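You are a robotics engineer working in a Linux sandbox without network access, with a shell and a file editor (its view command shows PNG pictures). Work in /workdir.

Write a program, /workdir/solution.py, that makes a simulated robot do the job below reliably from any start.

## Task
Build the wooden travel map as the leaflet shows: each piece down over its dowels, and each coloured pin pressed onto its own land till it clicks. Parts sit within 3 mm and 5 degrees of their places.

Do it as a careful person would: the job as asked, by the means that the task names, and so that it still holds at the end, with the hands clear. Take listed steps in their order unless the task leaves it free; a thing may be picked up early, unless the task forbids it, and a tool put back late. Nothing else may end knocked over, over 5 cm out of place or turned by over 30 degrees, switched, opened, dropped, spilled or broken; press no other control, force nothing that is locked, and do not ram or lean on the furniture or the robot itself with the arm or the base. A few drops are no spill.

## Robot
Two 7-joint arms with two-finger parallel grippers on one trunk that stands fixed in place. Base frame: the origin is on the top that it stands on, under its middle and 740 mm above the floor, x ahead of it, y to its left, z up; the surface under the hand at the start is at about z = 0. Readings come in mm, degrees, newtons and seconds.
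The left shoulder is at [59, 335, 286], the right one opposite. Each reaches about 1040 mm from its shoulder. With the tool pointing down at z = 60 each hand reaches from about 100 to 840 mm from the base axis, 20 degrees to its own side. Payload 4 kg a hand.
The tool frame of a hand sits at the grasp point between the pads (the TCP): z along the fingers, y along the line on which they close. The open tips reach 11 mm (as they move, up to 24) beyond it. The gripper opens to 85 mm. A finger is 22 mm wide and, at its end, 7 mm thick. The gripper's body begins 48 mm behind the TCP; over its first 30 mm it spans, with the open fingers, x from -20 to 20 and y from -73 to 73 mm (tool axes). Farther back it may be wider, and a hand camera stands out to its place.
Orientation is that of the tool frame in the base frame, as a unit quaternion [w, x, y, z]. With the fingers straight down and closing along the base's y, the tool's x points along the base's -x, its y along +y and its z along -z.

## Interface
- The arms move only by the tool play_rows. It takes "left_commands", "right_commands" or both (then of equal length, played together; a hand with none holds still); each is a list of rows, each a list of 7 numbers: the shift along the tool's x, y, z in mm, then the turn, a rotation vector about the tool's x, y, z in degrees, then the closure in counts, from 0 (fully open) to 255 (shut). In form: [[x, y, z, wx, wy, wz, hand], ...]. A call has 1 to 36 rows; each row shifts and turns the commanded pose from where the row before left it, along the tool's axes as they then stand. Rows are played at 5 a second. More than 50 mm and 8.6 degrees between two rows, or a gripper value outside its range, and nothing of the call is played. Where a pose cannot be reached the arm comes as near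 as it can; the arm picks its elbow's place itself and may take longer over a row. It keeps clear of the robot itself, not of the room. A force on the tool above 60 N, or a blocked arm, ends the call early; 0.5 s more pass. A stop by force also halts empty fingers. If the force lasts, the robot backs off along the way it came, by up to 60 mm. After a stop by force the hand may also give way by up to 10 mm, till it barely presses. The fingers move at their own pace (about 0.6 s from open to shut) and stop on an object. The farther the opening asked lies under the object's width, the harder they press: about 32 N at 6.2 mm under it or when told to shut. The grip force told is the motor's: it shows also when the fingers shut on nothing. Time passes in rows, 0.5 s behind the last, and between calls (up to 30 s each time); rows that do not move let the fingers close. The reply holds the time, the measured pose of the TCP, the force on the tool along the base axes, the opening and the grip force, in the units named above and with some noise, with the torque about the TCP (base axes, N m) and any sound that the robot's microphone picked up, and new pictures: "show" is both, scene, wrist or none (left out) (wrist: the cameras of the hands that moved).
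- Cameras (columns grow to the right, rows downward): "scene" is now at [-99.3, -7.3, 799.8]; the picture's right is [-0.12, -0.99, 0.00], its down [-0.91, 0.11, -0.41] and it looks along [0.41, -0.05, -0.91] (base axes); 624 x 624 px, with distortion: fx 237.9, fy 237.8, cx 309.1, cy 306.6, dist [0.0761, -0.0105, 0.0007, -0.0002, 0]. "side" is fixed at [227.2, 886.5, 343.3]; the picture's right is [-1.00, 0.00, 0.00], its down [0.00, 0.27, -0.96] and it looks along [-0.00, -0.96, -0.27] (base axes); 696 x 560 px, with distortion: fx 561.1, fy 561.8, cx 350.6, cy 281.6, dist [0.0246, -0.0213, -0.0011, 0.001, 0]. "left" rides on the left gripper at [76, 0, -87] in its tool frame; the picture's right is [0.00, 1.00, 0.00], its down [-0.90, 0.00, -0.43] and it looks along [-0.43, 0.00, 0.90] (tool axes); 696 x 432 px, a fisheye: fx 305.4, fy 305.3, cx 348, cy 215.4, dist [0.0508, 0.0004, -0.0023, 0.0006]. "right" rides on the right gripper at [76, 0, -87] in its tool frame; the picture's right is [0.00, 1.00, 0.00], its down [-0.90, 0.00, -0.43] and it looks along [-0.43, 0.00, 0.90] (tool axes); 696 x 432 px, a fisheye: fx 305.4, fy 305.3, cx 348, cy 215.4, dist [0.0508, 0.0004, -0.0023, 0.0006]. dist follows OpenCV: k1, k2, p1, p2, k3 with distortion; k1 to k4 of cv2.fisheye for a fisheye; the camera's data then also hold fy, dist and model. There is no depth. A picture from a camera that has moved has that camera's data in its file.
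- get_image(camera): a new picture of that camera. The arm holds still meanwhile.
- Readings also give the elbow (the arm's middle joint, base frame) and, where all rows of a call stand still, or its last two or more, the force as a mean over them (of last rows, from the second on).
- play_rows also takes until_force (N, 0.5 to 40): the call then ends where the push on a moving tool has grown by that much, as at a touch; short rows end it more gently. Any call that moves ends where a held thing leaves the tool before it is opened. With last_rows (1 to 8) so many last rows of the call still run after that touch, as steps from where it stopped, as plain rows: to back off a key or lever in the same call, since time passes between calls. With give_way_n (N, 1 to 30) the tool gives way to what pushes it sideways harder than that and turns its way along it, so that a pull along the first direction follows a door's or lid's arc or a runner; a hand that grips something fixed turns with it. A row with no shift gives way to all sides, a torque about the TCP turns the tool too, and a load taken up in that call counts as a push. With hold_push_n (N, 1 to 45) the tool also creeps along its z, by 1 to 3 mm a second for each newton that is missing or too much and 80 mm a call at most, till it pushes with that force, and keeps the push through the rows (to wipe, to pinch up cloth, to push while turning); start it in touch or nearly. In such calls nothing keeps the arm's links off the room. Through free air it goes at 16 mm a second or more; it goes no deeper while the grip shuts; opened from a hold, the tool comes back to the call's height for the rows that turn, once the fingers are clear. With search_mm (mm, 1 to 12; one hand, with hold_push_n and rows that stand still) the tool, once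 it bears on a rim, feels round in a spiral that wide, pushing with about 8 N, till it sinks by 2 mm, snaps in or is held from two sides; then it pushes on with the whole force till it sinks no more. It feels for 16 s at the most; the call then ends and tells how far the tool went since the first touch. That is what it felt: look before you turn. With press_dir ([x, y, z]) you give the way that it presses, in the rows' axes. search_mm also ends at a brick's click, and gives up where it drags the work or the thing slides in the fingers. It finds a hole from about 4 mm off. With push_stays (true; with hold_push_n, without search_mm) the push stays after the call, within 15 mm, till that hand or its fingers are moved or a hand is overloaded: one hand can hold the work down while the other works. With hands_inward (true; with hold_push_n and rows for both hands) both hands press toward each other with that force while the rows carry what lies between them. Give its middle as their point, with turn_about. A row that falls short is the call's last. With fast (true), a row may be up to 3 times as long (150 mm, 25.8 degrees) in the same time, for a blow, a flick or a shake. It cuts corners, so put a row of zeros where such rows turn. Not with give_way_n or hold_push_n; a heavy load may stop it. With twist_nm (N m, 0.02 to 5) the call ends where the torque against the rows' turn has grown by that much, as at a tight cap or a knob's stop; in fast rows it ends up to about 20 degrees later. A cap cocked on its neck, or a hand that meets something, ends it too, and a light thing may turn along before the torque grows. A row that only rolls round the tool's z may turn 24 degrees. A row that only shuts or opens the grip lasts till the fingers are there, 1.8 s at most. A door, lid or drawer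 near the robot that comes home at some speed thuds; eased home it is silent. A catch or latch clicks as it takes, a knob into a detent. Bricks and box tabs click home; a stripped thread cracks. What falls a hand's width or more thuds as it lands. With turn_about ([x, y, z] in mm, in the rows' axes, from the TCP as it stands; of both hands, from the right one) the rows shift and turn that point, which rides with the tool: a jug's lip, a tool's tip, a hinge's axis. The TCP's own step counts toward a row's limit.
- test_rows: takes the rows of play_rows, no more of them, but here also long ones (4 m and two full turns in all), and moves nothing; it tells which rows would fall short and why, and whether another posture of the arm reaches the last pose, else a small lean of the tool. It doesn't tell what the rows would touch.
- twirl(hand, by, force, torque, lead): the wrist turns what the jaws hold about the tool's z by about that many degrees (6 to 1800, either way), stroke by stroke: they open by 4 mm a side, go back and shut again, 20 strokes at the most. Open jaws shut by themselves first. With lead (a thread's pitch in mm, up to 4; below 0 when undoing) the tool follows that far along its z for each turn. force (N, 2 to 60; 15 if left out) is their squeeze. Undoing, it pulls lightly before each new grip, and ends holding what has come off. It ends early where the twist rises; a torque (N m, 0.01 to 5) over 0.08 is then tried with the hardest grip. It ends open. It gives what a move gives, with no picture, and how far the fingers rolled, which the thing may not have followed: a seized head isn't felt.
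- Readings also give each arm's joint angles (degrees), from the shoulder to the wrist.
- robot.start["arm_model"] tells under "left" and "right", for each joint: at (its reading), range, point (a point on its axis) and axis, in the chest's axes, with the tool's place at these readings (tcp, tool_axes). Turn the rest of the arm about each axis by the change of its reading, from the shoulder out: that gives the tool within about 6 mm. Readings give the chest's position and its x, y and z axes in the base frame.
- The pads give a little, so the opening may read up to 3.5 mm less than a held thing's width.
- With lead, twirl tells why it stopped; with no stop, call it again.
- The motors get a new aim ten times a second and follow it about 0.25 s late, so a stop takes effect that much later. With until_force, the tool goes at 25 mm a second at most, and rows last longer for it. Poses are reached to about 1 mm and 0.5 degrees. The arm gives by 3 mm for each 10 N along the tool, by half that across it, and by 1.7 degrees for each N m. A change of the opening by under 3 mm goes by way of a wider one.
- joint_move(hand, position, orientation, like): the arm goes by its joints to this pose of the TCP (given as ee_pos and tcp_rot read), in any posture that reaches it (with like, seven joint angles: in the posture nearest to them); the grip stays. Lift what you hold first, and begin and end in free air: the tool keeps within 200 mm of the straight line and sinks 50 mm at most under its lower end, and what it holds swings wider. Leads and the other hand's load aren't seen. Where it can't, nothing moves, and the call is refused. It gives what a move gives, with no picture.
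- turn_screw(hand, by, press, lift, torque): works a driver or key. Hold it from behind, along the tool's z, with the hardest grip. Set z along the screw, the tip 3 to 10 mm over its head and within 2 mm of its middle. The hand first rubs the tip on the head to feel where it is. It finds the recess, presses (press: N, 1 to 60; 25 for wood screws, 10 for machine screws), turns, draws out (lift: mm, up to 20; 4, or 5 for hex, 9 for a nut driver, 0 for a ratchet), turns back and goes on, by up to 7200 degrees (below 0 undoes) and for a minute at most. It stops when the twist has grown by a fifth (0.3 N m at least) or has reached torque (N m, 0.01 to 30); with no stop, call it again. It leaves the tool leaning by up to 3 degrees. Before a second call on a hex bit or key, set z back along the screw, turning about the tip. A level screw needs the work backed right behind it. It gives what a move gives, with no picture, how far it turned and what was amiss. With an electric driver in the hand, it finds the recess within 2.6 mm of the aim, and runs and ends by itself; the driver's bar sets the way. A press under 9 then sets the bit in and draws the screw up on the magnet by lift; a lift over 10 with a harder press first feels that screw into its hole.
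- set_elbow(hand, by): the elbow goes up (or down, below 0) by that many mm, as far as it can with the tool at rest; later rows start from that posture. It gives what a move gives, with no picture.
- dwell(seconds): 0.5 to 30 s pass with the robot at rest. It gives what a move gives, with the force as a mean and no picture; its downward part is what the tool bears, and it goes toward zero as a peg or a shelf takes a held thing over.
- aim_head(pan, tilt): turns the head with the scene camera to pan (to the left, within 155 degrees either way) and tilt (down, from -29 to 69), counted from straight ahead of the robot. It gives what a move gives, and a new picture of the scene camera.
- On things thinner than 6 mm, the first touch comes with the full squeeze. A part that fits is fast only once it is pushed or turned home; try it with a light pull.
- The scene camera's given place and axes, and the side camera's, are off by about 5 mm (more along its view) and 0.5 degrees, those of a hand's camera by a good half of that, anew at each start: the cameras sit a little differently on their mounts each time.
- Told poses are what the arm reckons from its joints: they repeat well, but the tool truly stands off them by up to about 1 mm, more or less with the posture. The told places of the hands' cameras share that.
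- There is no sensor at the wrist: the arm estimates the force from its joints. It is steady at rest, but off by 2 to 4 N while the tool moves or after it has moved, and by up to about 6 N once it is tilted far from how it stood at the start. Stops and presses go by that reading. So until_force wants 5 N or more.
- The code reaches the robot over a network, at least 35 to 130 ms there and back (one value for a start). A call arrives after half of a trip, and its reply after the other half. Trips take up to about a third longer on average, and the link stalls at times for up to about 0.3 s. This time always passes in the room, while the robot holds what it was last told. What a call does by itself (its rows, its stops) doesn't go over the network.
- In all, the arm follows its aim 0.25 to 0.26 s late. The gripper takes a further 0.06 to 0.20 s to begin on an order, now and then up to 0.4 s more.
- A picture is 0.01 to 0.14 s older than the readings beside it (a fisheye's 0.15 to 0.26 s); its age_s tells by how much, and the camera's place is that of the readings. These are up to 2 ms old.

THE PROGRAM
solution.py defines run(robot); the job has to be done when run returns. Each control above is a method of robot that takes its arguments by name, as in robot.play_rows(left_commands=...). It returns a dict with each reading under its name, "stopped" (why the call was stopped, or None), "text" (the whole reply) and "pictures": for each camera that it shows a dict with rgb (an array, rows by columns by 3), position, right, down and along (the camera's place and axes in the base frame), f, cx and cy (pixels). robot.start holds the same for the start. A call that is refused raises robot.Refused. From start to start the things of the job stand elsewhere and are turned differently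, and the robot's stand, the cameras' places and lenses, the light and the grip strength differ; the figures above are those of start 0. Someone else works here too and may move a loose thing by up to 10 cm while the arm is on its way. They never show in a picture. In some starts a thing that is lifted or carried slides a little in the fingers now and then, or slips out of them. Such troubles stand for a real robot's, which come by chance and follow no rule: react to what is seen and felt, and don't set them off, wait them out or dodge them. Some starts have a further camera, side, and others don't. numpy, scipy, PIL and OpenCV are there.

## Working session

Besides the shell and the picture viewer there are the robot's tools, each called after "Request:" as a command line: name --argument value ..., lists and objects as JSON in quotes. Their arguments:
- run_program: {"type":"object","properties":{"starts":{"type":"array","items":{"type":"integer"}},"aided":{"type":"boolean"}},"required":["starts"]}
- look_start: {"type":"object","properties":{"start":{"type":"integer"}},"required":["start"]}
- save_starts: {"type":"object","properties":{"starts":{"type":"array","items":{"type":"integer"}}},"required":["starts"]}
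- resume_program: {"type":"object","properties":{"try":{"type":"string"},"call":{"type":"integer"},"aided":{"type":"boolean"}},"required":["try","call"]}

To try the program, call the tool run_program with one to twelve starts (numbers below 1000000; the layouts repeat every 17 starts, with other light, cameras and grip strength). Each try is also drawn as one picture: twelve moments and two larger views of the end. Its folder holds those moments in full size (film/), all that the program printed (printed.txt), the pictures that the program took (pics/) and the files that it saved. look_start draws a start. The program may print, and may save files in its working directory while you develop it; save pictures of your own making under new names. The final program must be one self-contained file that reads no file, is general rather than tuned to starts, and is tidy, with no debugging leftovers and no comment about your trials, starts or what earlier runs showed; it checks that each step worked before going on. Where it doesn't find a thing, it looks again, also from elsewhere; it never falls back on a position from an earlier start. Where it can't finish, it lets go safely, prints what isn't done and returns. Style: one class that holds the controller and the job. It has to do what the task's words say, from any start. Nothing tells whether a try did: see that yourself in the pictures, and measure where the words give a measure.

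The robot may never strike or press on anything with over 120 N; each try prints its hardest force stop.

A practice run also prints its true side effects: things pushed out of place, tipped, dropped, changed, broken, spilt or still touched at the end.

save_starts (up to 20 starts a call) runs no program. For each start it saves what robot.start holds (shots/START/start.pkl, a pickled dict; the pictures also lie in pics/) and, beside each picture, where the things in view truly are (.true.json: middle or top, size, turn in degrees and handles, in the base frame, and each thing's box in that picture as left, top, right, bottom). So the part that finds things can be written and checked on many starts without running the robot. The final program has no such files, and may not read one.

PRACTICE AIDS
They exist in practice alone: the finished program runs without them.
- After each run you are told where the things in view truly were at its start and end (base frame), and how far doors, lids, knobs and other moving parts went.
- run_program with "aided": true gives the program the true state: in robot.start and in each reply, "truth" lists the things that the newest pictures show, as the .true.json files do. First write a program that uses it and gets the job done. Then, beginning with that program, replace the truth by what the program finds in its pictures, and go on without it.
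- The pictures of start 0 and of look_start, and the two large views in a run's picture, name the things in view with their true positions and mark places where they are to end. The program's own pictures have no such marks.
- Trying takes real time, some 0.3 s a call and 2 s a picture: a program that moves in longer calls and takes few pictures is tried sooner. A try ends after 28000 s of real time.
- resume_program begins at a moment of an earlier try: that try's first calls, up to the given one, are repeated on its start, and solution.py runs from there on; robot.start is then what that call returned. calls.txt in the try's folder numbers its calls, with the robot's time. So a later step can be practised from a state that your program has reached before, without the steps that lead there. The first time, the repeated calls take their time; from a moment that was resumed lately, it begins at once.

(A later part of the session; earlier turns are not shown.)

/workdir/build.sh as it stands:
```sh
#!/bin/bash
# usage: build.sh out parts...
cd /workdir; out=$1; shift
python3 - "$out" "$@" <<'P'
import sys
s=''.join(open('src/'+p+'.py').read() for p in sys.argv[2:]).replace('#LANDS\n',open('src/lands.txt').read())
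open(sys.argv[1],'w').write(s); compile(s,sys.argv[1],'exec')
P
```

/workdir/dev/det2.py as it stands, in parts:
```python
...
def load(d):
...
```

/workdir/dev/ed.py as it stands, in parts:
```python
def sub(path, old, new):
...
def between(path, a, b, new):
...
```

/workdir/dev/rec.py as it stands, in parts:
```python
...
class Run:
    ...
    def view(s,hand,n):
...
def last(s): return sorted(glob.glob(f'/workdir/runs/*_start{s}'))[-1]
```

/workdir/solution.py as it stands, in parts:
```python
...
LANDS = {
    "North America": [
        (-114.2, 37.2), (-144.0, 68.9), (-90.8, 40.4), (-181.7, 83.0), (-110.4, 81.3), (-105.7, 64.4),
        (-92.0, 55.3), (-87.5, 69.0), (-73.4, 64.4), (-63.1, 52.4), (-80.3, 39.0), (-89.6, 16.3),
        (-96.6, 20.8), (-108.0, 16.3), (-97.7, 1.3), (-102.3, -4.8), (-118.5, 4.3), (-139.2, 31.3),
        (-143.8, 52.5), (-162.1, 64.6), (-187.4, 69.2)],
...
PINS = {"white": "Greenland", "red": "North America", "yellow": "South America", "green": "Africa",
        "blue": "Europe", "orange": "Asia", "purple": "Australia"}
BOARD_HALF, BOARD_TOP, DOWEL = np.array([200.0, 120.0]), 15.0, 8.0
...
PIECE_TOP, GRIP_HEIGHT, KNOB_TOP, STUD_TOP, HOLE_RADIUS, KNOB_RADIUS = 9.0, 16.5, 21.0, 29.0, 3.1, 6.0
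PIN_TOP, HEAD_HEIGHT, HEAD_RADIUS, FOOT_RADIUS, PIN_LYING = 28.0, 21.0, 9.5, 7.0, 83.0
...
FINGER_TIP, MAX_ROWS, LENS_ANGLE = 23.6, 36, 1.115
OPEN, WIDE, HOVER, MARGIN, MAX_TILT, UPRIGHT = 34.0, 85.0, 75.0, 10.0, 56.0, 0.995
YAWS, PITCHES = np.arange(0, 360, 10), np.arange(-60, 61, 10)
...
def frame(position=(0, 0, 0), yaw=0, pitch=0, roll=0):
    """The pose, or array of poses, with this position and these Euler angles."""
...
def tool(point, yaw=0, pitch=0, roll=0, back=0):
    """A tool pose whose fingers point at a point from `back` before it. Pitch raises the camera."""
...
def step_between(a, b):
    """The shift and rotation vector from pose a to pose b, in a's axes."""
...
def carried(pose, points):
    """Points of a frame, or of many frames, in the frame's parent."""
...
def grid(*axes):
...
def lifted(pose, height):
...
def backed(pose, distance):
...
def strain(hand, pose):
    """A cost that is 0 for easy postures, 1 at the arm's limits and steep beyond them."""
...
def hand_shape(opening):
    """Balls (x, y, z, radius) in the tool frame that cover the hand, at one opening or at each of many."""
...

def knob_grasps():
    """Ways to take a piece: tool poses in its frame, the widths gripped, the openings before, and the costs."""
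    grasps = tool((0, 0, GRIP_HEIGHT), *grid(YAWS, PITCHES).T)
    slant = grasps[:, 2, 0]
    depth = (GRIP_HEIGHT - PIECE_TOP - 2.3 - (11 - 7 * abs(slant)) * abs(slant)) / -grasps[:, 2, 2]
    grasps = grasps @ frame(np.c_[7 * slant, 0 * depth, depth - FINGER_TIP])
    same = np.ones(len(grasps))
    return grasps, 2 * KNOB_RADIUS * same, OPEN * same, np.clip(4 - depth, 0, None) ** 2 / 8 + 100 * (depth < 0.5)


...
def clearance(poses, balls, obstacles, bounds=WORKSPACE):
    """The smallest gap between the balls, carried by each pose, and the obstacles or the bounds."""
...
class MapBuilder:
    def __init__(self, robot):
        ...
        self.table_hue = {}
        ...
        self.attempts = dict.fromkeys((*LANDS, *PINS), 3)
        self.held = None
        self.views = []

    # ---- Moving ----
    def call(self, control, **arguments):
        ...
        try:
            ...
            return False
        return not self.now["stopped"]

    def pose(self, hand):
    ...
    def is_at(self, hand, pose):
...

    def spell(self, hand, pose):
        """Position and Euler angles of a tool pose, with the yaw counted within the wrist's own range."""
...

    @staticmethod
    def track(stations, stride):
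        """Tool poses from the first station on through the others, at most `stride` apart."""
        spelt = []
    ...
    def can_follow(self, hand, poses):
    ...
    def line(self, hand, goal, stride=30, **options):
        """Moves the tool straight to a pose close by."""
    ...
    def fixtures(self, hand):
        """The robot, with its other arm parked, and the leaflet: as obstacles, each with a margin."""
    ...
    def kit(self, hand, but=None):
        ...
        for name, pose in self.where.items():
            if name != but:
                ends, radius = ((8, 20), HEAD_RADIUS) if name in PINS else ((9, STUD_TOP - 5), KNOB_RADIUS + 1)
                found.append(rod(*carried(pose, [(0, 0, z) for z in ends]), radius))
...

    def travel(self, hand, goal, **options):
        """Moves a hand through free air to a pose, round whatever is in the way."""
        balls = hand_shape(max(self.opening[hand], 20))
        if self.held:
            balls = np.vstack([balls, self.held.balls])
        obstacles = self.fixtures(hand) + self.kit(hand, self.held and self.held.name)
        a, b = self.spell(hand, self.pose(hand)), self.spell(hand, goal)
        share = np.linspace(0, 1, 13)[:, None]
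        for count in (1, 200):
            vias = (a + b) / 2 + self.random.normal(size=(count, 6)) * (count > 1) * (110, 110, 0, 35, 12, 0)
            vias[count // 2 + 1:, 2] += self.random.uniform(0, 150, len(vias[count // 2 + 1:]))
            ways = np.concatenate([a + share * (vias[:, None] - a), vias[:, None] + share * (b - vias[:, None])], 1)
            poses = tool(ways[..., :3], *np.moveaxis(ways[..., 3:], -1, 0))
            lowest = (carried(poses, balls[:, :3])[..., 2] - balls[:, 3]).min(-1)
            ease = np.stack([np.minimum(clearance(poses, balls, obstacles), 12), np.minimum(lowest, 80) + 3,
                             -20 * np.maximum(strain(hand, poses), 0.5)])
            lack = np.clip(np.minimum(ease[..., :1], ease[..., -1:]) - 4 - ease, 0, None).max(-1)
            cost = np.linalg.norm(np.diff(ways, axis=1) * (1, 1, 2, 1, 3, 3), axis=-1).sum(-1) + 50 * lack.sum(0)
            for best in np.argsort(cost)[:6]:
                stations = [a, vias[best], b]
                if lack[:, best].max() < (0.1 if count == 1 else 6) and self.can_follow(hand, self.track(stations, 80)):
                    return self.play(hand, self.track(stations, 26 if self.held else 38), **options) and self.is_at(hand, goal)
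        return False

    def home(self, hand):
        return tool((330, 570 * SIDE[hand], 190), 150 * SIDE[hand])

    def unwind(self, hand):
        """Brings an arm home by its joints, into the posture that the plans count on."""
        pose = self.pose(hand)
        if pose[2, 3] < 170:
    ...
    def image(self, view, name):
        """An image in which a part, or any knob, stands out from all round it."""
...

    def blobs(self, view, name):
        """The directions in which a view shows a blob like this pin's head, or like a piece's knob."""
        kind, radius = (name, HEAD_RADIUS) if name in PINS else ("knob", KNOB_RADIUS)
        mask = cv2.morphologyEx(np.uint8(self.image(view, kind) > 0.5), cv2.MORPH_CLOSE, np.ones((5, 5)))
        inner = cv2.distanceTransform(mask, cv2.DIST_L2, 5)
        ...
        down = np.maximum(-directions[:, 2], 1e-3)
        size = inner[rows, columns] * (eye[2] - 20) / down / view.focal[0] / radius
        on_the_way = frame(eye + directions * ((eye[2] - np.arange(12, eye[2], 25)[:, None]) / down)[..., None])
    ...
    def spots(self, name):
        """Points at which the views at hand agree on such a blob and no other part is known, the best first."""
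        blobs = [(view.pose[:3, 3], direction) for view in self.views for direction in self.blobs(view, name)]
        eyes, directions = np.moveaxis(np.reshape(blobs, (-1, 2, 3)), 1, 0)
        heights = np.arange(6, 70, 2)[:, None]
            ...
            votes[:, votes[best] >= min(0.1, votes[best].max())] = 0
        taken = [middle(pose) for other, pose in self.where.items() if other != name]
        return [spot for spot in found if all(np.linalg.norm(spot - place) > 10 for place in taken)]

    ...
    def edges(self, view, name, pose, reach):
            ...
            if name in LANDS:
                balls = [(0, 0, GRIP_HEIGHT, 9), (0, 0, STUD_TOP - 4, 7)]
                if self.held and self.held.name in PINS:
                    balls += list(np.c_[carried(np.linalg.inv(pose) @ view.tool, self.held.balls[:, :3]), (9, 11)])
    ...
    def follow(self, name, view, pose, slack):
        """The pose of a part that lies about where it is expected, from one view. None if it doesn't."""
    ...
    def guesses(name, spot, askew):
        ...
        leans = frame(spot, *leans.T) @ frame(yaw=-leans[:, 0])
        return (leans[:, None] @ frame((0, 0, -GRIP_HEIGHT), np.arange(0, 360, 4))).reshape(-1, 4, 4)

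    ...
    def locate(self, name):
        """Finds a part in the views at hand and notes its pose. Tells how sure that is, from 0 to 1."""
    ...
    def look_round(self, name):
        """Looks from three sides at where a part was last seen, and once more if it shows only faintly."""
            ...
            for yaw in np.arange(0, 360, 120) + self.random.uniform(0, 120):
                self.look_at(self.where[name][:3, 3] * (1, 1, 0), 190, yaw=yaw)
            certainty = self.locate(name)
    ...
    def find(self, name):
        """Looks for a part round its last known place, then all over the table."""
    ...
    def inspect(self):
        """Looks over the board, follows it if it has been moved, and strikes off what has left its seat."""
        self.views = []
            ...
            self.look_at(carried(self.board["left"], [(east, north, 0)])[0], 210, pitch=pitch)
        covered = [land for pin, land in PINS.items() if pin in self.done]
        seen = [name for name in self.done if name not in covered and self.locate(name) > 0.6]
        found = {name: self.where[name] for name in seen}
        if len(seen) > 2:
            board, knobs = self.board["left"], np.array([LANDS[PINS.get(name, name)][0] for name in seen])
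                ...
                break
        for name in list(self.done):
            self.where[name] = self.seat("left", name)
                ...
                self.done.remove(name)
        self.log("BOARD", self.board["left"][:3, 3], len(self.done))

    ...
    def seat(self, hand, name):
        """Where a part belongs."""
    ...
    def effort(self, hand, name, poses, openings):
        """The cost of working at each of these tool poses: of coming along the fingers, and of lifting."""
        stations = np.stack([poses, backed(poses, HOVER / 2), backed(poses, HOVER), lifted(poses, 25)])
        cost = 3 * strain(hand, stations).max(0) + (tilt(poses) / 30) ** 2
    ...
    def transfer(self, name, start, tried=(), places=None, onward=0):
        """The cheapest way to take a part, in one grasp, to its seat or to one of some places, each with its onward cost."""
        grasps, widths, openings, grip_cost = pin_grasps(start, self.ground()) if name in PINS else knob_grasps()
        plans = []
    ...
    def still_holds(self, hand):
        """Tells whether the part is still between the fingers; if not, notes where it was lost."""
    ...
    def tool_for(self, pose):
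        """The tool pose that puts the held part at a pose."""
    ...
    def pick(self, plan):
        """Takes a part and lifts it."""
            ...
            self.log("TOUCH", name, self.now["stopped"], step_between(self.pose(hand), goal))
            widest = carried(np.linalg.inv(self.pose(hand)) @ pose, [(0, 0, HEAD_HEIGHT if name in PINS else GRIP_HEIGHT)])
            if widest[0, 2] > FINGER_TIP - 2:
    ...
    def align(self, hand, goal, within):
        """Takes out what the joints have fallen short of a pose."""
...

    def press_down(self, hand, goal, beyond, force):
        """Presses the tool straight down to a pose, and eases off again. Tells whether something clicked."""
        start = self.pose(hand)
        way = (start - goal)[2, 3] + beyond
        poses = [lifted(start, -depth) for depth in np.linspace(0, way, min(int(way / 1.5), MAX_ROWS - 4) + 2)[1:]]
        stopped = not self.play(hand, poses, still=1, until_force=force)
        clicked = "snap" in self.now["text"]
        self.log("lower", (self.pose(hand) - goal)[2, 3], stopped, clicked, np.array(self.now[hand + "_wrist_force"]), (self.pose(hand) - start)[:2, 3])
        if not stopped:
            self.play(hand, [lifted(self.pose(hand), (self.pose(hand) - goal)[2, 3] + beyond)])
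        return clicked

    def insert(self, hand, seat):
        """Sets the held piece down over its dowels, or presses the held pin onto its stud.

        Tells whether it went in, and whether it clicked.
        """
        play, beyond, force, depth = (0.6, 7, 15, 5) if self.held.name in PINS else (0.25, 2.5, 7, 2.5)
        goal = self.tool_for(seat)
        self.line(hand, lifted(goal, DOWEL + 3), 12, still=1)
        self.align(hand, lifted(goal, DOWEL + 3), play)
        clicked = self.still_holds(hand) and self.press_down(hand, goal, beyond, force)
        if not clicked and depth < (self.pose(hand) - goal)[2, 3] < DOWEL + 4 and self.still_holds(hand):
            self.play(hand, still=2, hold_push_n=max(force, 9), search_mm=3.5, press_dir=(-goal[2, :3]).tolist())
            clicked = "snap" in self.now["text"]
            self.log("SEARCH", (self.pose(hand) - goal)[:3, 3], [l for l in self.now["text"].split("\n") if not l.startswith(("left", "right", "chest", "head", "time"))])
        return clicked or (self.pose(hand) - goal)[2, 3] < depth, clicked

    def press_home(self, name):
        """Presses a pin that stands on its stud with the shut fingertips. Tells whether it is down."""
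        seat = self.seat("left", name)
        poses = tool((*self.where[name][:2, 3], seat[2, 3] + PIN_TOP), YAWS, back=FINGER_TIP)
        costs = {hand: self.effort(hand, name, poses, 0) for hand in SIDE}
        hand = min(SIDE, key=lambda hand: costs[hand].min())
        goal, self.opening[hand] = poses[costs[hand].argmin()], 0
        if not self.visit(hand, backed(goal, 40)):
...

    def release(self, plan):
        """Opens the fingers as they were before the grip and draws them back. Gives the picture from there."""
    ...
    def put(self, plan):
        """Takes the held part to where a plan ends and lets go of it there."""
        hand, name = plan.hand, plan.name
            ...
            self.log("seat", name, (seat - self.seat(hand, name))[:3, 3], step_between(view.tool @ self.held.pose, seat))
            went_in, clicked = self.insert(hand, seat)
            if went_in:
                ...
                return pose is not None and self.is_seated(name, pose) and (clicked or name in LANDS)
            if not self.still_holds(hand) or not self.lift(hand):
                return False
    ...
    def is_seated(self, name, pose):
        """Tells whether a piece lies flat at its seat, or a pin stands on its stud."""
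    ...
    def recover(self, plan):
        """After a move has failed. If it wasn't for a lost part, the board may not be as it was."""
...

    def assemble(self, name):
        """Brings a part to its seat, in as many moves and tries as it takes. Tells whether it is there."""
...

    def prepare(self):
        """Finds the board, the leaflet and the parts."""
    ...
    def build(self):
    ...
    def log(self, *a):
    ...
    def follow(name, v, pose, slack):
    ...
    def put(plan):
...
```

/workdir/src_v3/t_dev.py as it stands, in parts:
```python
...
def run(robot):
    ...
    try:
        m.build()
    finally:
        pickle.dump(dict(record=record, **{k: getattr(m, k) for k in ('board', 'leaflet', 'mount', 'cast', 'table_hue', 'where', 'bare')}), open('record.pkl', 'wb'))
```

View /workdir/tmp/m.png

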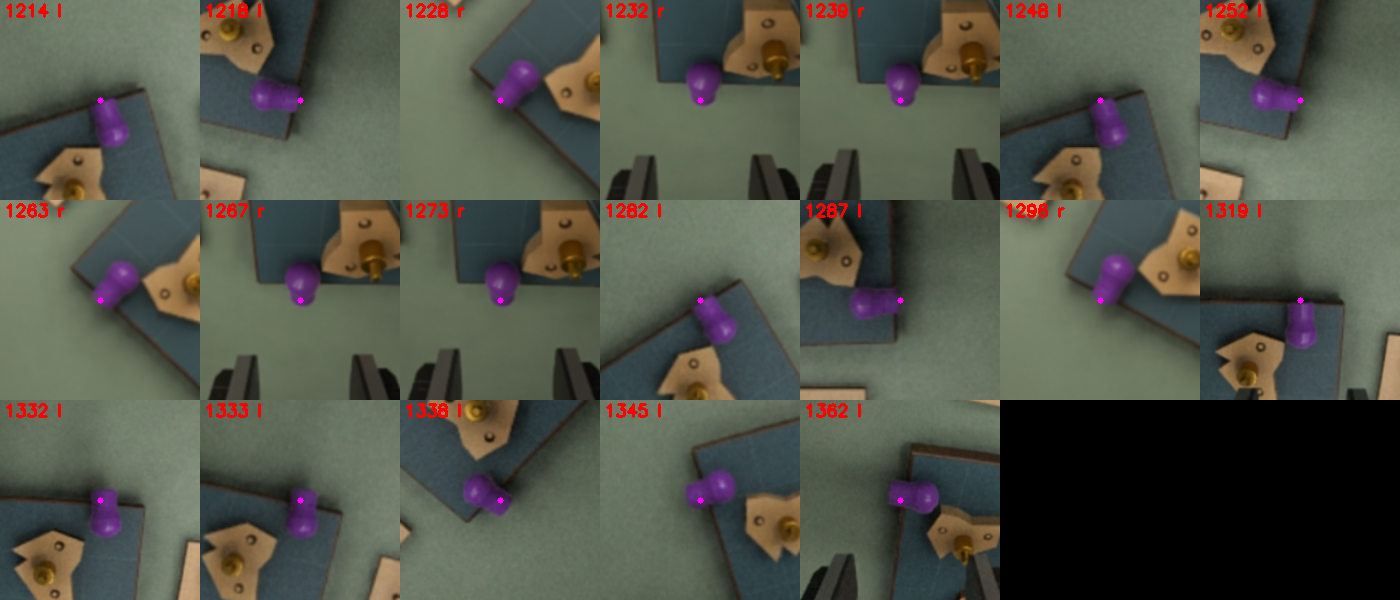

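```bash
cd /workdir; rm -rf src_v4; cp -r src src_v4; cd dev; cat ed.py; python3 - <<'E'
from ed import *
sub(A,'''def knob_grasps():
    """Ways to take a piece: tool poses in its frame, the widths gripped, the openings before, and the costs."""
    grasps = tool((0, 0, GRIP_HEIGHT), *grid(YAWS, PITCHES).T)''','''def piece_grasps(handle):
    """Ways to take a piece: tool poses in its frame, the widths gripped, the openings before, and the costs."""
    grasps = tool((0, 0, handle.height), *grid(YAWS, PITCHES).T)''')
sub(A,'2 * KNOB_RADIUS * same','2 * handle.radius * same')
sub(A,'OPEN, WIDE, HOVER, MARGIN, MAX_TILT, UPRIGHT = 34.0, 85.0, 75.0, 10.0, 56.0, 0.995','OPEN, WIDE, HOVER, CRUISE, MARGIN, MAX_TILT, UPRIGHT = 34.0, 85.0, 75.0, 90.0, 10.0, 56.0, 0.995')
sub(B,'''        self.held = None
''','''        self.held = None
        self.clicked = False
''')
sub(B,'''        return not self.now["stopped"]
''','''        self.clicked |= "snap" in self.now["text"]
        return not self.now["stopped"]
''')
sub(B,'''            if name != but:
                ends,''','''            if name not in (but, self.handle(but).kind):
                ends,''')
between(B,'    def travel(','    def home(','''    def travel(self, hand, goal, **options):
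        """Moves a hand to a pose: up till it is well above the kit, round whatever is in the way, and down."""
        balls = hand_shape(max(self.opening[hand], 20))
        if self.held:
            balls = np.vstack([balls, self.held.balls])

        def lowest(poses):
            return (carried(poses, balls[:, :3])[..., 2] - balls[:, 3]).min(-1)

        ends = np.array([self.pose(hand), goal])
        start, end = (self.spell(hand, pose) for pose in ends)
        a, b = (start, end) + np.outer(np.maximum(CRUISE - lowest(ends), 0), (0, 0, 1, 0, 0, 0))
        share = np.linspace(0, 1, 13)[:, None]
        for count in (1, 200):
            vias = (a + b) / 2 + self.random.normal(size=(count, 6)) * (count > 1) * (110, 110, 0, 35, 12, 0)
            vias[count // 2 + 1:, 2] += self.random.uniform(0, 150, len(vias[count // 2 + 1:]))
            ways = np.concatenate([a + share * (vias[:, None] - a), vias[:, None] + share * (b - vias[:, None])], 1)
            poses = tool(ways[..., :3], *np.moveaxis(ways[..., 3:], -1, 0))
            ease = np.stack([np.minimum(clearance(poses, balls, self.fixtures(hand)), 12),
                             np.minimum(lowest(poses), CRUISE), -20 * np.maximum(strain(hand, poses), 0.5)])
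            lack = np.clip(np.minimum(ease[..., :1], ease[..., -1:]) - 4 - ease, 0, None).max(-1)
            cost = np.linalg.norm(np.diff(ways, axis=1) * (1, 1, 2, 1, 3, 3), axis=-1).sum(-1) + 50 * lack.sum(0)
            for best in np.argsort(cost)[:6]:
                stations = [start, a, vias[best], b, end]
                if lack[:, best].max() < (0.1 if count == 1 else 6) and self.can_follow(hand, self.track(stations, 80)):
                    went = self.play(hand, self.track(stations, 26 if self.held else 38), **options)
                    return went and self.is_at(hand, goal)
        return False

''')
sub(C,'''    def blobs(self, view, name):
        """The directions in which a view shows a blob like this pin's head, or like a piece's knob."""
        kind, radius = (name, HEAD_RADIUS) if name in PINS else ("knob", KNOB_RADIUS)
        mask = cv2.morphologyEx(np.uint8(self.image(view, kind) > 0.5)''','''    def handle(self, name):
        """What a part is found and taken by: a pin's head, a piece's knob, or the pin that has clicked onto it."""
        if name in PINS:
            return SimpleNamespace(kind=name, height=HEAD_HEIGHT, radius=HEAD_RADIUS)
        for pin in self.done:
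            if pin in PINS and PINS[pin] == name:
                return SimpleNamespace(kind=pin, height=KNOB_TOP + HEAD_HEIGHT, radius=HEAD_RADIUS)
        return SimpleNamespace(kind="knob", height=GRIP_HEIGHT, radius=KNOB_RADIUS)

    def blobs(self, view, handle):
        """The directions in which a view shows a blob like this handle."""
        mask = cv2.morphologyEx(np.uint8(self.image(view, handle.kind) > 0.5)''')
sub(C,'view.focal[0] / radius','view.focal[0] / handle.radius')
sub(C,'''        blobs = [(view.pose[:3, 3], direction) for view in self.views for direction in self.blobs(view, name)]
''','''        handle = self.handle(name)
        blobs = [(view.pose[:3, 3], direction) for view in self.views for direction in self.blobs(view, handle)]
''')
sub(C,'in self.where.items() if other != name]\n        return [spot','in self.where.items() if other not in (name, handle.kind)]\n        return [spot')
sub(C,'''                balls = [(0, 0, GRIP_HEIGHT, 9), (0, 0, STUD_TOP - 4, 7)]
''','''                handle = self.handle(name)
                balls = [(0, 0, GRIP_HEIGHT, 9), (0, 0, STUD_TOP - 4, 7), (0, 0, handle.height, handle.radius + 3)]
''')
sub(C,'''    @staticmethod
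    def guesses(name, spot, askew):
        """Poses that would put a pin's head, or a piece's knob, about at a spot: level, askew or far askew."""''','''    def guesses(self, name, spot, askew):
        """Poses that would put a part's handle about at a spot: level, askew or far askew."""''')
sub(C,'frame((0, 0, -GRIP_HEIGHT), np.arange(0, 360, 4))','frame((0, 0, -self.handle(name).height), np.arange(0, 360, 4))')
sub(D,'190, yaw=yaw)','190, yaw=yaw, pitch=-10)')
between(D,'        covered = [land','        if len(seen) > 2:','''        shown = [name for name in self.done if PINS.get(name, name) in self.done and self.handle(name).kind in ("knob", name)]
        seen = [name for name in shown if self.locate(name) > 0.6]
        found = {name: self.where[name] for name in seen}
''')
between(D,'        for name in list(self.done):','        self.log("BOARD"','''        for name in shown:
            self.where[name] = self.seat("left", name)
            if name in seen and self.is_seated(name, found[name]):
                continue
            self.log("DOUBT", name)
            if self.look_round(name) and self.is_seated(name, self.where[name]):
                self.where[name] = self.seat("left", name)
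            else:
                self.done.remove(PINS.get(name, name))
''')
sub(D,'"""Looks over the board, follows it if it has been moved, and strikes off what has left its seat."""','"""Looks over the board, follows it if it has been moved, and strikes off the pieces that have left their seats."""')
sub(D,'''        stations = np.stack([poses, backed(poses, HOVER / 2), backed(poses, HOVER), lifted(poses, 25)])''','''        hover = backed(poses, HOVER)
        stations = np.stack([poses, backed(poses, HOVER / 2), hover, lifted(hover, 25), lifted(poses, 25)])''')
sub(D,'if name in PINS else knob_grasps()','if name in PINS else piece_grasps(self.handle(name))')
sub(D,'[(0, 0, HEAD_HEIGHT if name in PINS else GRIP_HEIGHT)])','[(0, 0, self.handle(name).height)])')
between(D,'    def press_down(','    def release(','''    def press_down(self, hand, goal, beyond, force):
        """Presses the tool straight down to a pose and a little beyond, and eases off again."""
        start = self.pose(hand)
        way = (start - goal)[2, 3] + beyond
        poses = [lifted(start, -depth) for depth in np.linspace(0, way, min(int(way / 1.5), MAX_ROWS - 4) + 2)[1:]]
        stopped = not self.play(hand, poses, still=1, until_force=force)
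        self.log("lower", (self.pose(hand) - goal)[2, 3], stopped, self.clicked, np.array(self.now[hand + "_wrist_force"]), (self.pose(hand) - start)[:2, 3])
        if not stopped:
            self.play(hand, [lifted(self.pose(hand), (self.pose(hand) - goal)[2, 3] + beyond)])

    def insert(self, hand, seat):
        """Sets the held piece down over its dowels, or presses the held pin onto its stud. Tells whether it is home."""
        is_pin, goal = self.held.name in PINS, self.tool_for(seat)
        play, beyond, force, push = (0.6, 7, 15, 22) if is_pin else (0.25, 2.5, 7, 9)

        def height():
            return (self.pose(hand) - goal)[2, 3]

        def is_home():
            return self.clicked if is_pin else height() < 2.5

        self.clicked = False
        self.line(hand, lifted(goal, DOWEL + 3), 12, still=1)
        self.align(hand, lifted(goal, DOWEL + 3), play)
        if self.still_holds(hand):
            self.press_down(hand, goal, beyond, force)
        if not is_home() and -2 < height() < DOWEL + 4 and self.still_holds(hand):
            self.play(hand, still=2, hold_push_n=push, search_mm=3.5, press_dir=(-goal[2, :3]).tolist())
            self.log("SEARCH", (self.pose(hand) - goal)[:3, 3], self.clicked)
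        if is_home() and height() > 3:
            # The hand has given way and taken the land up with the pin.
            self.press_down(hand, goal, 1, 7)
        return is_home()

''')
between(D,'            went_in, clicked = self.insert','            if not self.still_holds(hand) or not self.lift','''            if self.insert(hand, seat):
                pose = self.follow(name, self.release(plan), seat, (1.5, 1.5, 0.7, 0.5, 0.5, 1 if name in LANDS else 0.05))
                looks_right = pose is not None and self.is_seated(name, pose)
                if looks_right or name in PINS:
                    self.tick(name)
                return looks_right
''')
sub(D,'"""Takes the held part to where a plan ends and lets go of it there."""','"""Takes the held part to where a plan ends and lets go of it there. Tells whether that worked."""')
between(D,'    def assemble(','    def prepare(','''    def tick(self, name):
        """Notes a part as done."""
        self.done.append(name)
        self.where.update({name: self.seat("left", name) for name in self.done})

    def assemble(self, name):
        """Brings a part to its seat, in as many moves and tries as it takes. Tells whether it was seen there."""
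        tried, stuck = [], 0
        went_well = name in self.where and not self.is_seated(name, self.where[name])
        for _ in range(10):
            if stuck > 1 or name in PINS and PINS[name] not in self.done or not went_well and not self.find(name):
                return False
            if name in LANDS and self.is_seated(name, self.where[name]):
                self.tick(name)
                return True
            plan = self.plan(name, tried)
            went_well = plan is not None and self.pick(plan) and self.put(plan)
            self.log("RESULT", name, went_well, self.now["time"])
            if name in self.done:
                return went_well
            if plan is None:
                stuck += 1
            elif not went_well:
                tried.append(plan)
                self.recover(plan)
        return False

''')
E
cd ..; ./build.sh solution.py a_head b_motion c_parts d_job t_dev; cd dev; cat > tmp1.py <<'E'
from rec import *
R=Run(last(45)); m=R.m; m.log=print
m.done=[n for n in (*LANDS,*PINS) if n!='Greenland']
for t0,t1 in ((1006,1017),(1020,1039),(1133,1164)):
    m.views=[R.view(*k) for k,r in R.views.items() if t0<=r['time']<=t1][-4:]
    print(len(m.views), m.locate('Greenland'), step_between(m.seat('left','Greenland'),m.where['Greenland']))
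E
python3 tmp1.py
```

```text
def sub(path, old, new):
    s=open(path).read(); assert s.count(old)==1, (path, old[:50], s.count(old)); open(path,'w').write(s.replace(old,new))
def between(path, a, b, new):
    s=open(path).read(); i=s.index(a); j=s.index(b,i); open(path,'w').write(s[:i]+new+s[j:])
A,B,C,D=['/workdir/src/'+n+'.py' for n in ('a_head','b_motion','c_parts','d_job')]
  try Greenland 0 [1.   1.   0.93 0.96] [376.22 108.75  16.71] 0.9999999874458081
locate Greenland 0.9863387978142076 [376.22 108.75  16.71]
4 0.9863387978142076 [ 18.08 -10.4    1.27   0.06  -0.08  61.96]
  try Greenland 0 [0.98 0.99 0.97] [376.01 108.76  15.63] 0.9999999985965655
locate Greenland 0.9792039259731773 [376.01 108.76  15.63]
3 0.9792039259731773 [ 18.07 -10.2    0.18   0.06  -0.08  61.65]
  try Greenland 0 [0.99 0.94 0.81 0.99] [385.05 107.31  17.76] 0.9999999864289718
locate Greenland 0.9760577205417169 [385.05 107.31  17.76]
4 0.9760577205417169 [ 17.15 -19.32   2.3    0.06  -0.08  65.53]
```

```bash
cd /workdir; awk '$2>=1107 && $2<=1113' runs/015_start45/calls.txt; python3 - <<'E'
s=open('src/t_dev.py').read()
s=s.replace('''    try:
        m.build()''','''    R = pickle.load(open('/workdir/runs/015_start45/record.pkl', 'rb'))
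    for k in R:
        if k != 'record': setattr(m, k, R[k])
    m.done = [*LANDS, *PINS]
    m.where = {n: m.seat('left', n) for n in m.done}
    m.prepare = lambda: m.inspect() or True
    try:
        m.build()''')
open('src/t_fix.py','w').write(s)
E
./build.sh solution.py a_head b_motion c_parts d_job t_fix
```

```text
544 1108.0 s play_rows
545 1109.4 s play_rows
546 1111.2 s play_rows
```

Request:
resume_program --try "015_start45" --call 546

```text
start 45: the program ran to its end; ended at 1273 s after 67 calls; force stops 0; side effects: none; picture: runs/016_start45/film.png
truly, at the start (base frame, mm): map board middle [451.0, 131.0, 12.0], turned 87.0 degrees; north america piece middle [112.0, -178.0, 15.0], turned 26.0 degrees; south america piece middle [404.0, -173.0, 15.0], turned 102.0 degrees; greenland piece middle [561.0, -312.0, 15.0], turned 59.0 degrees; europe piece middle [132.0, 46.0, 15.0], turned 65.0 degrees; africa piece middle [281.0, 559.0, 15.0], turned 152.0 degrees; asia piece middle [513.0, 441.0, 15.0], turned 175.0 degrees; australia piece middle [341.0, -399.0, 15.0], turned -163.0 degrees; compass rose middle [627.0, -220.0, 11.0], turned -86.0 degrees; red map pin middle [305.0, 461.0, 14.0], turned -61.0 degrees; yellow map pin middle [231.0, 81.0, 14.0], turned -160.0 degrees; white map pin middle [205.0, 228.0, 14.0], turned 128.0 degrees; blue map pin middle [288.0, 72.0, 20.0], turned 69.0 degrees; green map pin middle [267.0, -33.0, 20.0], turned -54.0 degrees; orange map pin middle [278.0, 387.0, 14.0], turned -57.0 degrees; purple map pin middle [445.0, -106.0, 14.0], turned 122.0 degrees
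truly, at the end (base frame, mm): map board middle [451.0, 131.0, 12.0], turned 87.0 degrees; north america piece middle [406.0, 7.0, 30.0], turned 87.0 degrees; south america piece middle [504.0, 63.0, 30.0], turned 87.0 degrees; greenland piece middle [365.0, 89.0, 30.0], turned 87.0 degrees; europe piece middle [396.0, 161.0, 30.0], turned 87.0 degrees; africa piece middle [477.0, 151.0, 30.0], turned 87.0 degrees; asia piece middle [417.0, 246.0, 30.0], turned 87.0 degrees; australia piece middle [518.0, 282.0, 30.0], turned 87.0 degrees; compass rose middle [495.0, -16.0, 26.0], turned 87.0 degrees; red map pin middle [408.0, 19.0, 50.0], turned -64.0 degrees; yellow map pin middle [490.0, 67.0, 50.0], turned -70.0 degrees; white map pin middle [366.0, 92.0, 50.0], turned 128.0 degrees; blue map pin middle [395.0, 168.0, 50.0], turned -2.0 degrees; green map pin middle [464.0, 158.0, 50.0], turned -132.0 degrees; orange map pin middle [413.0, 245.0, 50.0], turned -112.0 degrees; purple map pin middle [518.0, 282.0, 50.0], turned 119.0 degrees
The map is built.
```

```bash
cd /workdir; ls runs | tail -3; grep -v "  try" runs/016_start45/log.txt | cut -c1-170; ./build.sh solution.py a_head b_motion c_parts d_job t_stress; tail -3 solution.py | cut -c1-100
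```

```text
015_start43
015_start45
016_start45
 1123 locate compass rose 0.77 [503.4  -18.37  15.47]
 1123 locate white 0.81 [375.35 109.35  37.08]
 1123 locate red 0.93 [408.32  18.    37.24]
 1123 locate yellow 0.58 [490.44  66.2   35.13]
 1123 locate green 1.0 [464.16 156.75  36.69]
 1123 locate blue 0.92 [395.9  166.52  37.56]
 1123 locate orange 0.86 [413.41 244.15  35.95]
 1123 locate purple 1.0 [519.32 281.53  35.8 ]
 1123 DOUBT white
 1150 locate white 0.7 [375.14 109.56  35.25]
 1168 locate white 0.61 [374.26 110.63  36.96]
 1168 DOUBT yellow
 1186 locate yellow 0.81 [489.37  67.98  34.47]
 1186 BOARD [452.11 130.02  15.54] 14
 1204 locate Greenland 0.97 [375.11 110.07  16.08]
 1204 plan Greenland left 0.31 True 34.0 [375.11 110.07  76.48 198.14   0.     0.  ] [366.01  89.75  75.84 136.77   0.09  -0.03]
 1215 follow Greenland 1.0 [-1.53  0.45  0.03 -0.   -0.   -0.07] 0.86
 1218 align [-0.16 -0.55  0.2  -0.08 -0.24 -0.12]
 1220 grip Greenland 18.2 [-0.23 -0.68  0.4  -0.08 -0.24 -0.12]
 1226 follow Greenland 1.0 [-0.35  0.76 -0.25  0.59 -0.8  -0.34] 0.62
 1226 board 55 55 [451.39 129.49  15.56]
 1226 seat Greenland [-0.    0.    0.03] [ -0.88  -0.27 -44.28  -0.55   0.57  -0.07]
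 1230 align [ 0.23  0.5  -0.01 -0.27  0.    0.07]
 1232 lower 0.49 True False [0.4 0.9 3.2] [ 0.3 -0.1]
 1236 follow Greenland 1.0 [ 0.59 -0.49  0.04 -0.08 -0.07 -0.1 ] 0.82
 1236 RESULT Greenland True 1235.6
 1247 locate compass rose 0.78 [503.24 -18.54  15.38]
 1247 locate white 0.81 [365.98  90.85  36.67]
 1247 locate red 0.91 [408.07  17.78  36.58]
 1247 locate yellow 0.59 [490.65  65.98  33.99]
 1247 locate green 0.98 [464.11 156.81  35.96]
 1247 locate blue 0.92 [395.64 166.5   36.28]
 1247 locate orange 0.82 [413.23 244.28  34.54]
 1247 locate purple 1.0 [519.35 281.82  35.24]
 1247 DOUBT yellow
 1268 locate yellow 0.79 [490.07  66.34  34.44]
 1268 BOARD [451.75 129.98  15.54] 15
        m.build()
    finally:
        pickle.dump(dict(record=record, **{k: getattr(m, k) for k in ('board', 'leaflet', 'mount', '
```

Request:
run_program --starts '[34,39,40,62,54,35]'

```text
start 34: the program ran to its end; ended at 1014 s after 483 calls; force stops 0; side effects: none; picture: runs/017_start34/film.png
truly, at the start (base frame, mm): map board middle [422.0, -15.0, 12.0], turned -90.0 degrees; north america piece middle [248.0, -421.0, 15.0], turned -60.0 degrees; south america piece middle [399.0, -281.0, 15.0], turned -71.0 degrees; greenland piece middle [184.0, -238.0, 15.0], turned -93.0 degrees; europe piece middle [124.0, -62.0, 15.0], turned 37.0 degrees; africa piece middle [315.0, 326.0, 15.0], turned 77.0 degrees; asia piece middle [466.0, 324.0, 15.0], turned -97.0 degrees; australia piece middle [432.0, -404.0, 15.0], turned -79.0 degrees; compass rose middle [615.0, -319.0, 11.0], turned -87.0 degrees; red map pin middle [168.0, 233.0, 14.0], turned 0.0 degrees; yellow map pin middle [312.0, -271.0, 14.0], turned -6.0 degrees; white map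 pin middle [206.0, 281.0, 14.0], turned 135.0 degrees; blue map pin middle [246.0, 1.0, 20.0], turned 119.0 degrees; green map pin middle [231.0, 135.0, 14.0], turned -55.0 degrees; orange map pin middle [284.0, -315.0, 14.0], turned -4.0 degrees; purple map pin middle [271.0, -186.0, 20.0], turned -79.0 degrees
truly, at the end (base frame, mm): map board middle [419.0, -13.0, 12.0], turned -90.0 degrees; north america piece middle [458.0, 113.0, 30.0], turned -90.0 degrees; south america piece middle [363.0, 51.0, 30.0], turned -89.0 degrees; greenland piece middle [504.0, 33.0, 30.0], turned -90.0 degrees; europe piece middle [477.0, -39.0, 30.0], turned -91.0 degrees; africa piece middle [396.0, -35.0, 30.0], turned -90.0 degrees; asia piece middle [458.0, -126.0, 30.0], turned -90.0 degrees; australia piece middle [358.0, -168.0, 30.0], turned -91.0 degrees; compass rose middle [367.0, 133.0, 26.0], turned -90.0 degrees; red map pin middle [457.0, 101.0, 50.0], turned -59.0 degrees; yellow map pin middle [378.0, 48.0, 50.0], turned 115.0 degrees; white map pin middle [504.0, 31.0, 50.0], turned 139.0 degrees; blue map pin middle [478.0, -46.0, 50.0], turned 115.0 degrees; green map pin middle [409.0, -41.0, 50.0], turned -53.0 degrees; orange map pin middle [463.0, -125.0, 50.0], turned -7.0 degrees; purple map pin middle [358.0, -168.0, 50.0], turned 120.0 degrees
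The map is built.

start 39: the program ran to its end; ended at 2328 s after 1021 calls; force stops 0; side effects: none; picture: runs/017_start39/film.png
truly, at the start (base frame, mm): map board middle [437.0, 97.0, 12.0], turned -81.0 degrees; north america piece middle [277.0, -254.0, 15.0], turned -92.0 degrees; south america piece middle [668.0, -203.0, 15.0], turned 96.0 degrees; greenland piece middle [394.0, -294.0, 15.0], turned -4.0 degrees; europe piece middle [199.0, 440.0, 15.0], turned 118.0 degrees; africa piece middle [189.0, 553.0, 15.0], turned -80.0 degrees; asia piece middle [558.0, 465.0, 15.0], turned 64.0 degrees; australia piece middle [491.0, -357.0, 15.0], turned 150.0 degrees; compass rose middle [502.0, -194.0, 11.0], turned -55.0 degrees; red map pin middle [153.0, 109.0, 14.0], turned 5.0 degrees; yellow map pin middle [144.0, -173.0, 14.0], turned -173.0 degrees; white map pin middle [155.0, 193.0, 14.0], turned 17.0 degrees; blue map pin middle [115.0, 169.0, 14.0], turned 70.0 degrees; green map pin middle [236.0, 333.0, 14.0], turned -20.0 degrees; orange map pin middle [169.0, 59.0, 14.0], turned -131.0 degrees; purple map pin middle [134.0, 1.0, 14.0], turned 116.0 degrees
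truly, at the end (base frame, mm): map board middle [437.0, 89.0, 12.0], turned -80.0 degrees; north america piece middle [455.0, 220.0, 30.0], turned -81.0 degrees; south america piece middle [371.0, 143.0, 30.0], turned -80.0 degrees; greenland piece middle [512.0, 150.0, 30.0], turned -80.0 degrees; europe piece middle [499.0, 72.0, 30.0], turned -80.0 degrees; africa piece middle [418.0, 64.0, 30.0], turned -80.0 degrees; asia piece middle [495.0, -16.0, 30.0], turned -80.0 degrees; australia piece middle [405.0, -74.0, 30.0], turned -80.0 degrees; compass rose middle [361.0, 224.0, 26.0], turned -80.0 degrees; red map pin middle [455.0, 209.0, 50.0], turned 5.0 degrees; yellow map pin middle [385.0, 142.0, 50.0], turned -136.0 degrees; white map pin middle [512.0, 148.0, 50.0], turned -155.0 degrees; blue map pin middle [501.0, 66.0, 50.0], turned 62.0 degrees; green map pin middle [432.0, 59.0, 51.0], turned 161.0 degrees; orange map pin middle [500.0, -14.0, 50.0], turned -133.0 degrees; purple map pin middle [405.0, -74.0, 50.0], turned 114.0 degrees
The map is built.

start 40: the program ran to its end; ended at 1231 s after 552 calls; force stops 0; side effects: none; picture: runs/017_start40/film.png
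truly, at the start (base frame, mm): map board middle [390.0, 60.0, 12.0], turned -82.0 degrees; north america piece middle [32.0, -148.0, 15.0], turned -32.0 degrees; south america piece middle [244.0, -243.0, 15.0], turned -143.0 degrees; greenland piece middle [479.0, -388.0, 15.0], turned -152.0 degrees; europe piece middle [117.0, 235.0, 15.0], turned -80.0 degrees; africa piece middle [221.0, 456.0, 15.0], turned -1.0 degrees; asia piece middle [453.0, 363.0, 15.0], turned -19.0 degrees; australia piece middle [237.0, -373.0, 15.0], turned -95.0 degrees; compass rose middle [612.0, -204.0, 11.0], turned -77.0 degrees; red map pin middle [14.0, 239.0, 14.0], turned 28.0 degrees; yellow map pin middle [144.0, 64.0, 14.0], turned 74.0 degrees; white map pin middle [145.0, -32.0, 14.0], turned 115.0 degrees; blue map pin middle [192.0, 294.0, 14.0], turned -8.0 degrees; green map pin middle [78.0, 101.0, 14.0], turned 136.0 degrees; orange map pin middle [302.0, 322.0, 14.0], turned -154.0 degrees; purple map pin middle [144.0, 9.0, 14.0], turned 111.0 degrees
truly, at the end (base frame, mm): map board middle [390.0, 60.0, 12.0], turned -82.0 degrees; north america piece middle [411.0, 188.0, 30.0], turned -82.0 degrees; south america piece middle [326.0, 115.0, 30.0], turned -82.0 degrees; greenland piece middle [466.0, 117.0, 30.0], turned -82.0 degrees; europe piece middle [451.0, 42.0, 30.0], turned -82.0 degrees; africa piece middle [368.0, 36.0, 30.0], turned -82.0 degrees; asia piece middle [445.0, -47.0, 30.0], turned -82.0 degrees; australia piece middle [351.0, -102.0, 30.0], turned -83.0 degrees; compass rose middle [318.0, 197.0, 26.0], turned -83.0 degrees; red map pin middle [410.0, 176.0, 51.0], turned -36.0 degrees; yellow map pin middle [340.0, 114.0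, 50.0], turned 167.0 degrees; white map pin middle [467.0, 114.0, 50.0], turned -90.0 degrees; blue map pin middle [453.0, 35.0, 50.0], turned -62.0 degrees; green map pin middle [382.0, 32.0, 50.0], turned 31.0 degrees; orange map pin middle [450.0, -46.0, 50.0], turned 87.0 degrees; purple map pin middle [351.0, -102.0, 50.0], turned 114.0 degrees
The map is built.

start 62: the program ran to its end; ended at 1188 s after 554 calls; force stops 0; side effects: none; picture: runs/017_start62/film.png
truly, at the start (base frame, mm): map board middle [451.0, 131.0, 12.0], turned 87.0 degrees; north america piece middle [112.0, -178.0, 15.0], turned 26.0 degrees; south america piece middle [404.0, -173.0, 15.0], turned 102.0 degrees; greenland piece middle [561.0, -312.0, 15.0], turned 59.0 degrees; europe piece middle [132.0, 46.0, 15.0], turned 65.0 degrees; africa piece middle [281.0, 559.0, 15.0], turned 152.0 degrees; asia piece middle [513.0, 441.0, 15.0], turned 175.0 degrees; australia piece middle [341.0, -399.0, 15.0], turned -163.0 degrees; compass rose middle [627.0, -220.0, 11.0], turned -86.0 degrees; red map pin middle [305.0, 461.0, 14.0], turned -61.0 degrees; yellow map pin middle [231.0, 81.0, 14.0], turned -160.0 degrees; white map pin middle [205.0, 228.0, 14.0], turned 128.0 degrees; blue map pin middle [288.0, 72.0, 20.0], turned 69.0 degrees; green map pin middle [267.0, -33.0, 20.0], turned -54.0 degrees; orange map pin middle [278.0, 387.0, 14.0], turned -57.0 degrees; purple map pin middle [445.0, -106.0, 14.0], turned 122.0 degrees
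truly, at the end (base frame, mm): map board middle [451.0, 131.0, 12.0], turned 87.0 degrees; north america piece middle [405.0, 8.0, 30.0], turned 87.0 degrees; south america piece middle [503.0, 64.0, 30.0], turned 89.0 degrees; greenland piece middle [365.0, 88.0, 30.0], turned 87.0 degrees; europe piece middle [395.0, 160.0, 30.0], turned 87.0 degrees; africa piece middle [477.0, 150.0, 30.0], turned 87.0 degrees; asia piece middle [417.0, 247.0, 30.0], turned 87.0 degrees; australia piece middle [519.0, 284.0, 30.0], turned 87.0 degrees; compass rose middle [496.0, -16.0, 26.0], turned 87.0 degrees; red map pin middle [407.0, 20.0, 50.0], turned 126.0 degrees; yellow map pin middle [488.0, 68.0, 50.0], turned -154.0 degrees; white map pin middle [365.0, 90.0, 50.0], turned 59.0 degrees; blue map pin middle [394.0, 167.0, 50.0], turned 71.0 degrees; green map pin middle [463.0, 158.0, 51.0], turned -153.0 degrees; orange map pin middle [412.0, 246.0, 50.0], turned -58.0 degrees; purple map pin middle [519.0, 284.0, 50.0], turned 149.0 degrees
The map is built.

start 54: the program ran to its end; ended at 946 s after 455 calls; force stops 0; side effects: none; picture: runs/017_start54/film.png
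truly, at the start (base frame, mm): map board middle [419.0, -26.0, 12.0], turned -89.0 degrees; north america piece middle [207.0, -363.0, 15.0], turned 2.0 degrees; south america piece middle [438.0, -326.0, 15.0], turned -132.0 degrees; greenland piece middle [303.0, -520.0, 15.0], turned 20.0 degrees; europe piece middle [144.0, 26.0, 15.0], turned -54.0 degrees; africa piece middle [213.0, 348.0, 15.0], turned 88.0 degrees; asia piece middle [535.0, 310.0, 15.0], turned 72.0 degrees; australia piece middle [501.0, -516.0, 15.0], turned -172.0 degrees; compass rose middle [599.0, -420.0, 11.0], turned 89.0 degrees; red map pin middle [133.0, -120.0, 14.0], turned 125.0 degrees; yellow map pin middle [307.0, -347.0, 14.0], turned -83.0 degrees; white map pin middle [263.0, -5.0, 20.0], turned 9.0 degrees; blue map pin middle [153.0, 103.0, 14.0], turned 170.0 degrees; green map pin middle [294.0, 207.0, 14.0], turned 50.0 degrees; orange map pin middle [168.0, -47.0, 14.0], turned 44.0 degrees; purple map pin middle [318.0, -300.0, 14.0], turned -32.0 degrees
truly, at the end (base frame, mm): map board middle [419.0, -27.0, 12.0], turned -89.0 degrees; north america piece middle [454.0, 100.0, 30.0], turned -88.0 degrees; south america piece middle [361.0, 37.0, 30.0], turned -89.0 degrees; greenland piece middle [502.0, 23.0, 30.0], turned -90.0 degrees; europe piece middle [478.0, -51.0, 30.0], turned -89.0 degrees; africa piece middle [396.0, -49.0, 30.0], turned -88.0 degrees; asia piece middle [461.0, -139.0, 30.0], turned -88.0 degrees; australia piece middle [364.0, -183.0, 30.0], turned -88.0 degrees; compass rose middle [362.0, 118.0, 26.0], turned -89.0 degrees; red map pin middle [453.0, 88.0, 50.0], turned 43.0 degrees; yellow map pin middle [375.0, 34.0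, 50.0], turned -81.0 degrees; white map pin middle [502.0, 21.0, 50.0], turned 1.0 degrees; blue map pin middle [479.0, -57.0, 50.0], turned 169.0 degrees; green map pin middle [410.0, -55.0, 50.0], turned 50.0 degrees; orange map pin middle [466.0, -138.0, 50.0], turned 34.0 degrees; purple map pin middle [364.0, -183.0, 50.0], turned -31.0 degrees
The map is built.

start 35: the program ran to its end; ended at 1174 s after 547 calls; force stops 0; side effects: none; picture: runs/017_start35/film.png
truly, at the start (base frame, mm): map board middle [427.0, -5.0, 12.0], turned -90.0 degrees; north america piece middle [217.0, -296.0, 15.0], turned -139.0 degrees; south america piece middle [348.0, -278.0, 15.0], turned 178.0 degrees; greenland piece middle [427.0, -383.0, 15.0], turned 142.0 degrees; europe piece middle [143.0, 234.0, 15.0], turned -75.0 degrees; africa piece middle [182.0, 444.0, 15.0], turned 47.0 degrees; asia piece middle [426.0, 399.0, 15.0], turned 0.0 degrees; australia piece middle [669.0, -416.0, 15.0], turned 58.0 degrees; compass rose middle [558.0, -346.0, 11.0], turned -46.0 degrees; red map pin middle [579.0, 61.0, 14.0], turned 176.0 degrees; yellow map pin middle [161.0, 164.0, 14.0], turned 143.0 degrees; white map pin middle [444.0, 253.0, 14.0], turned -39.0 degrees; blue map pin middle [145.0, -133.0, 14.0], turned -34.0 degrees; green map pin middle [218.0, 214.0, 14.0], turned 45.0 degrees; orange map pin middle [192.0, -186.0, 14.0], turned 20.0 degrees; purple map pin middle [162.0, -43.0, 14.0], turned 92.0 degrees
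truly, at the end (base frame, mm): map board middle [426.0, -6.0, 12.0], turned -90.0 degrees; north america piece middle [466.0, 119.0, 30.0], turned -90.0 degrees; south america piece middle [370.0, 58.0, 30.0], turned -90.0 degrees; greenland piece middle [509.0, 40.0, 30.0], turned -90.0 degrees; europe piece middle [483.0, -32.0, 30.0], turned -90.0 degrees; africa piece middle [403.0, -27.0, 30.0], turned -90.0 degrees; asia piece middle [465.0, -120.0, 30.0], turned -90.0 degrees; australia piece middle [365.0, -160.0, 30.0], turned -90.0 degrees; compass rose middle [374.0, 139.0, 26.0], turned -92.0 degrees; red map pin middle [464.0, 108.0, 50.0], turned 166.0 degrees; yellow map pin middle [385.0, 55.0, 51.0], turned 141.0 degrees; white map pin middle [509.0, 38.0, 50.0], turned -37.0 degrees; blue map pin middle [484.0, -39.0, 50.0], turned 89.0 degrees; green map pin middle [416.0, -33.0, 50.0], turned 94.0 degrees; orange map pin middle [471.0, -119.0, 50.0], turned -166.0 degrees; purple map pin middle [365.0, -160.0, 50.0], turned 42.0 degrees
The map is built.
```

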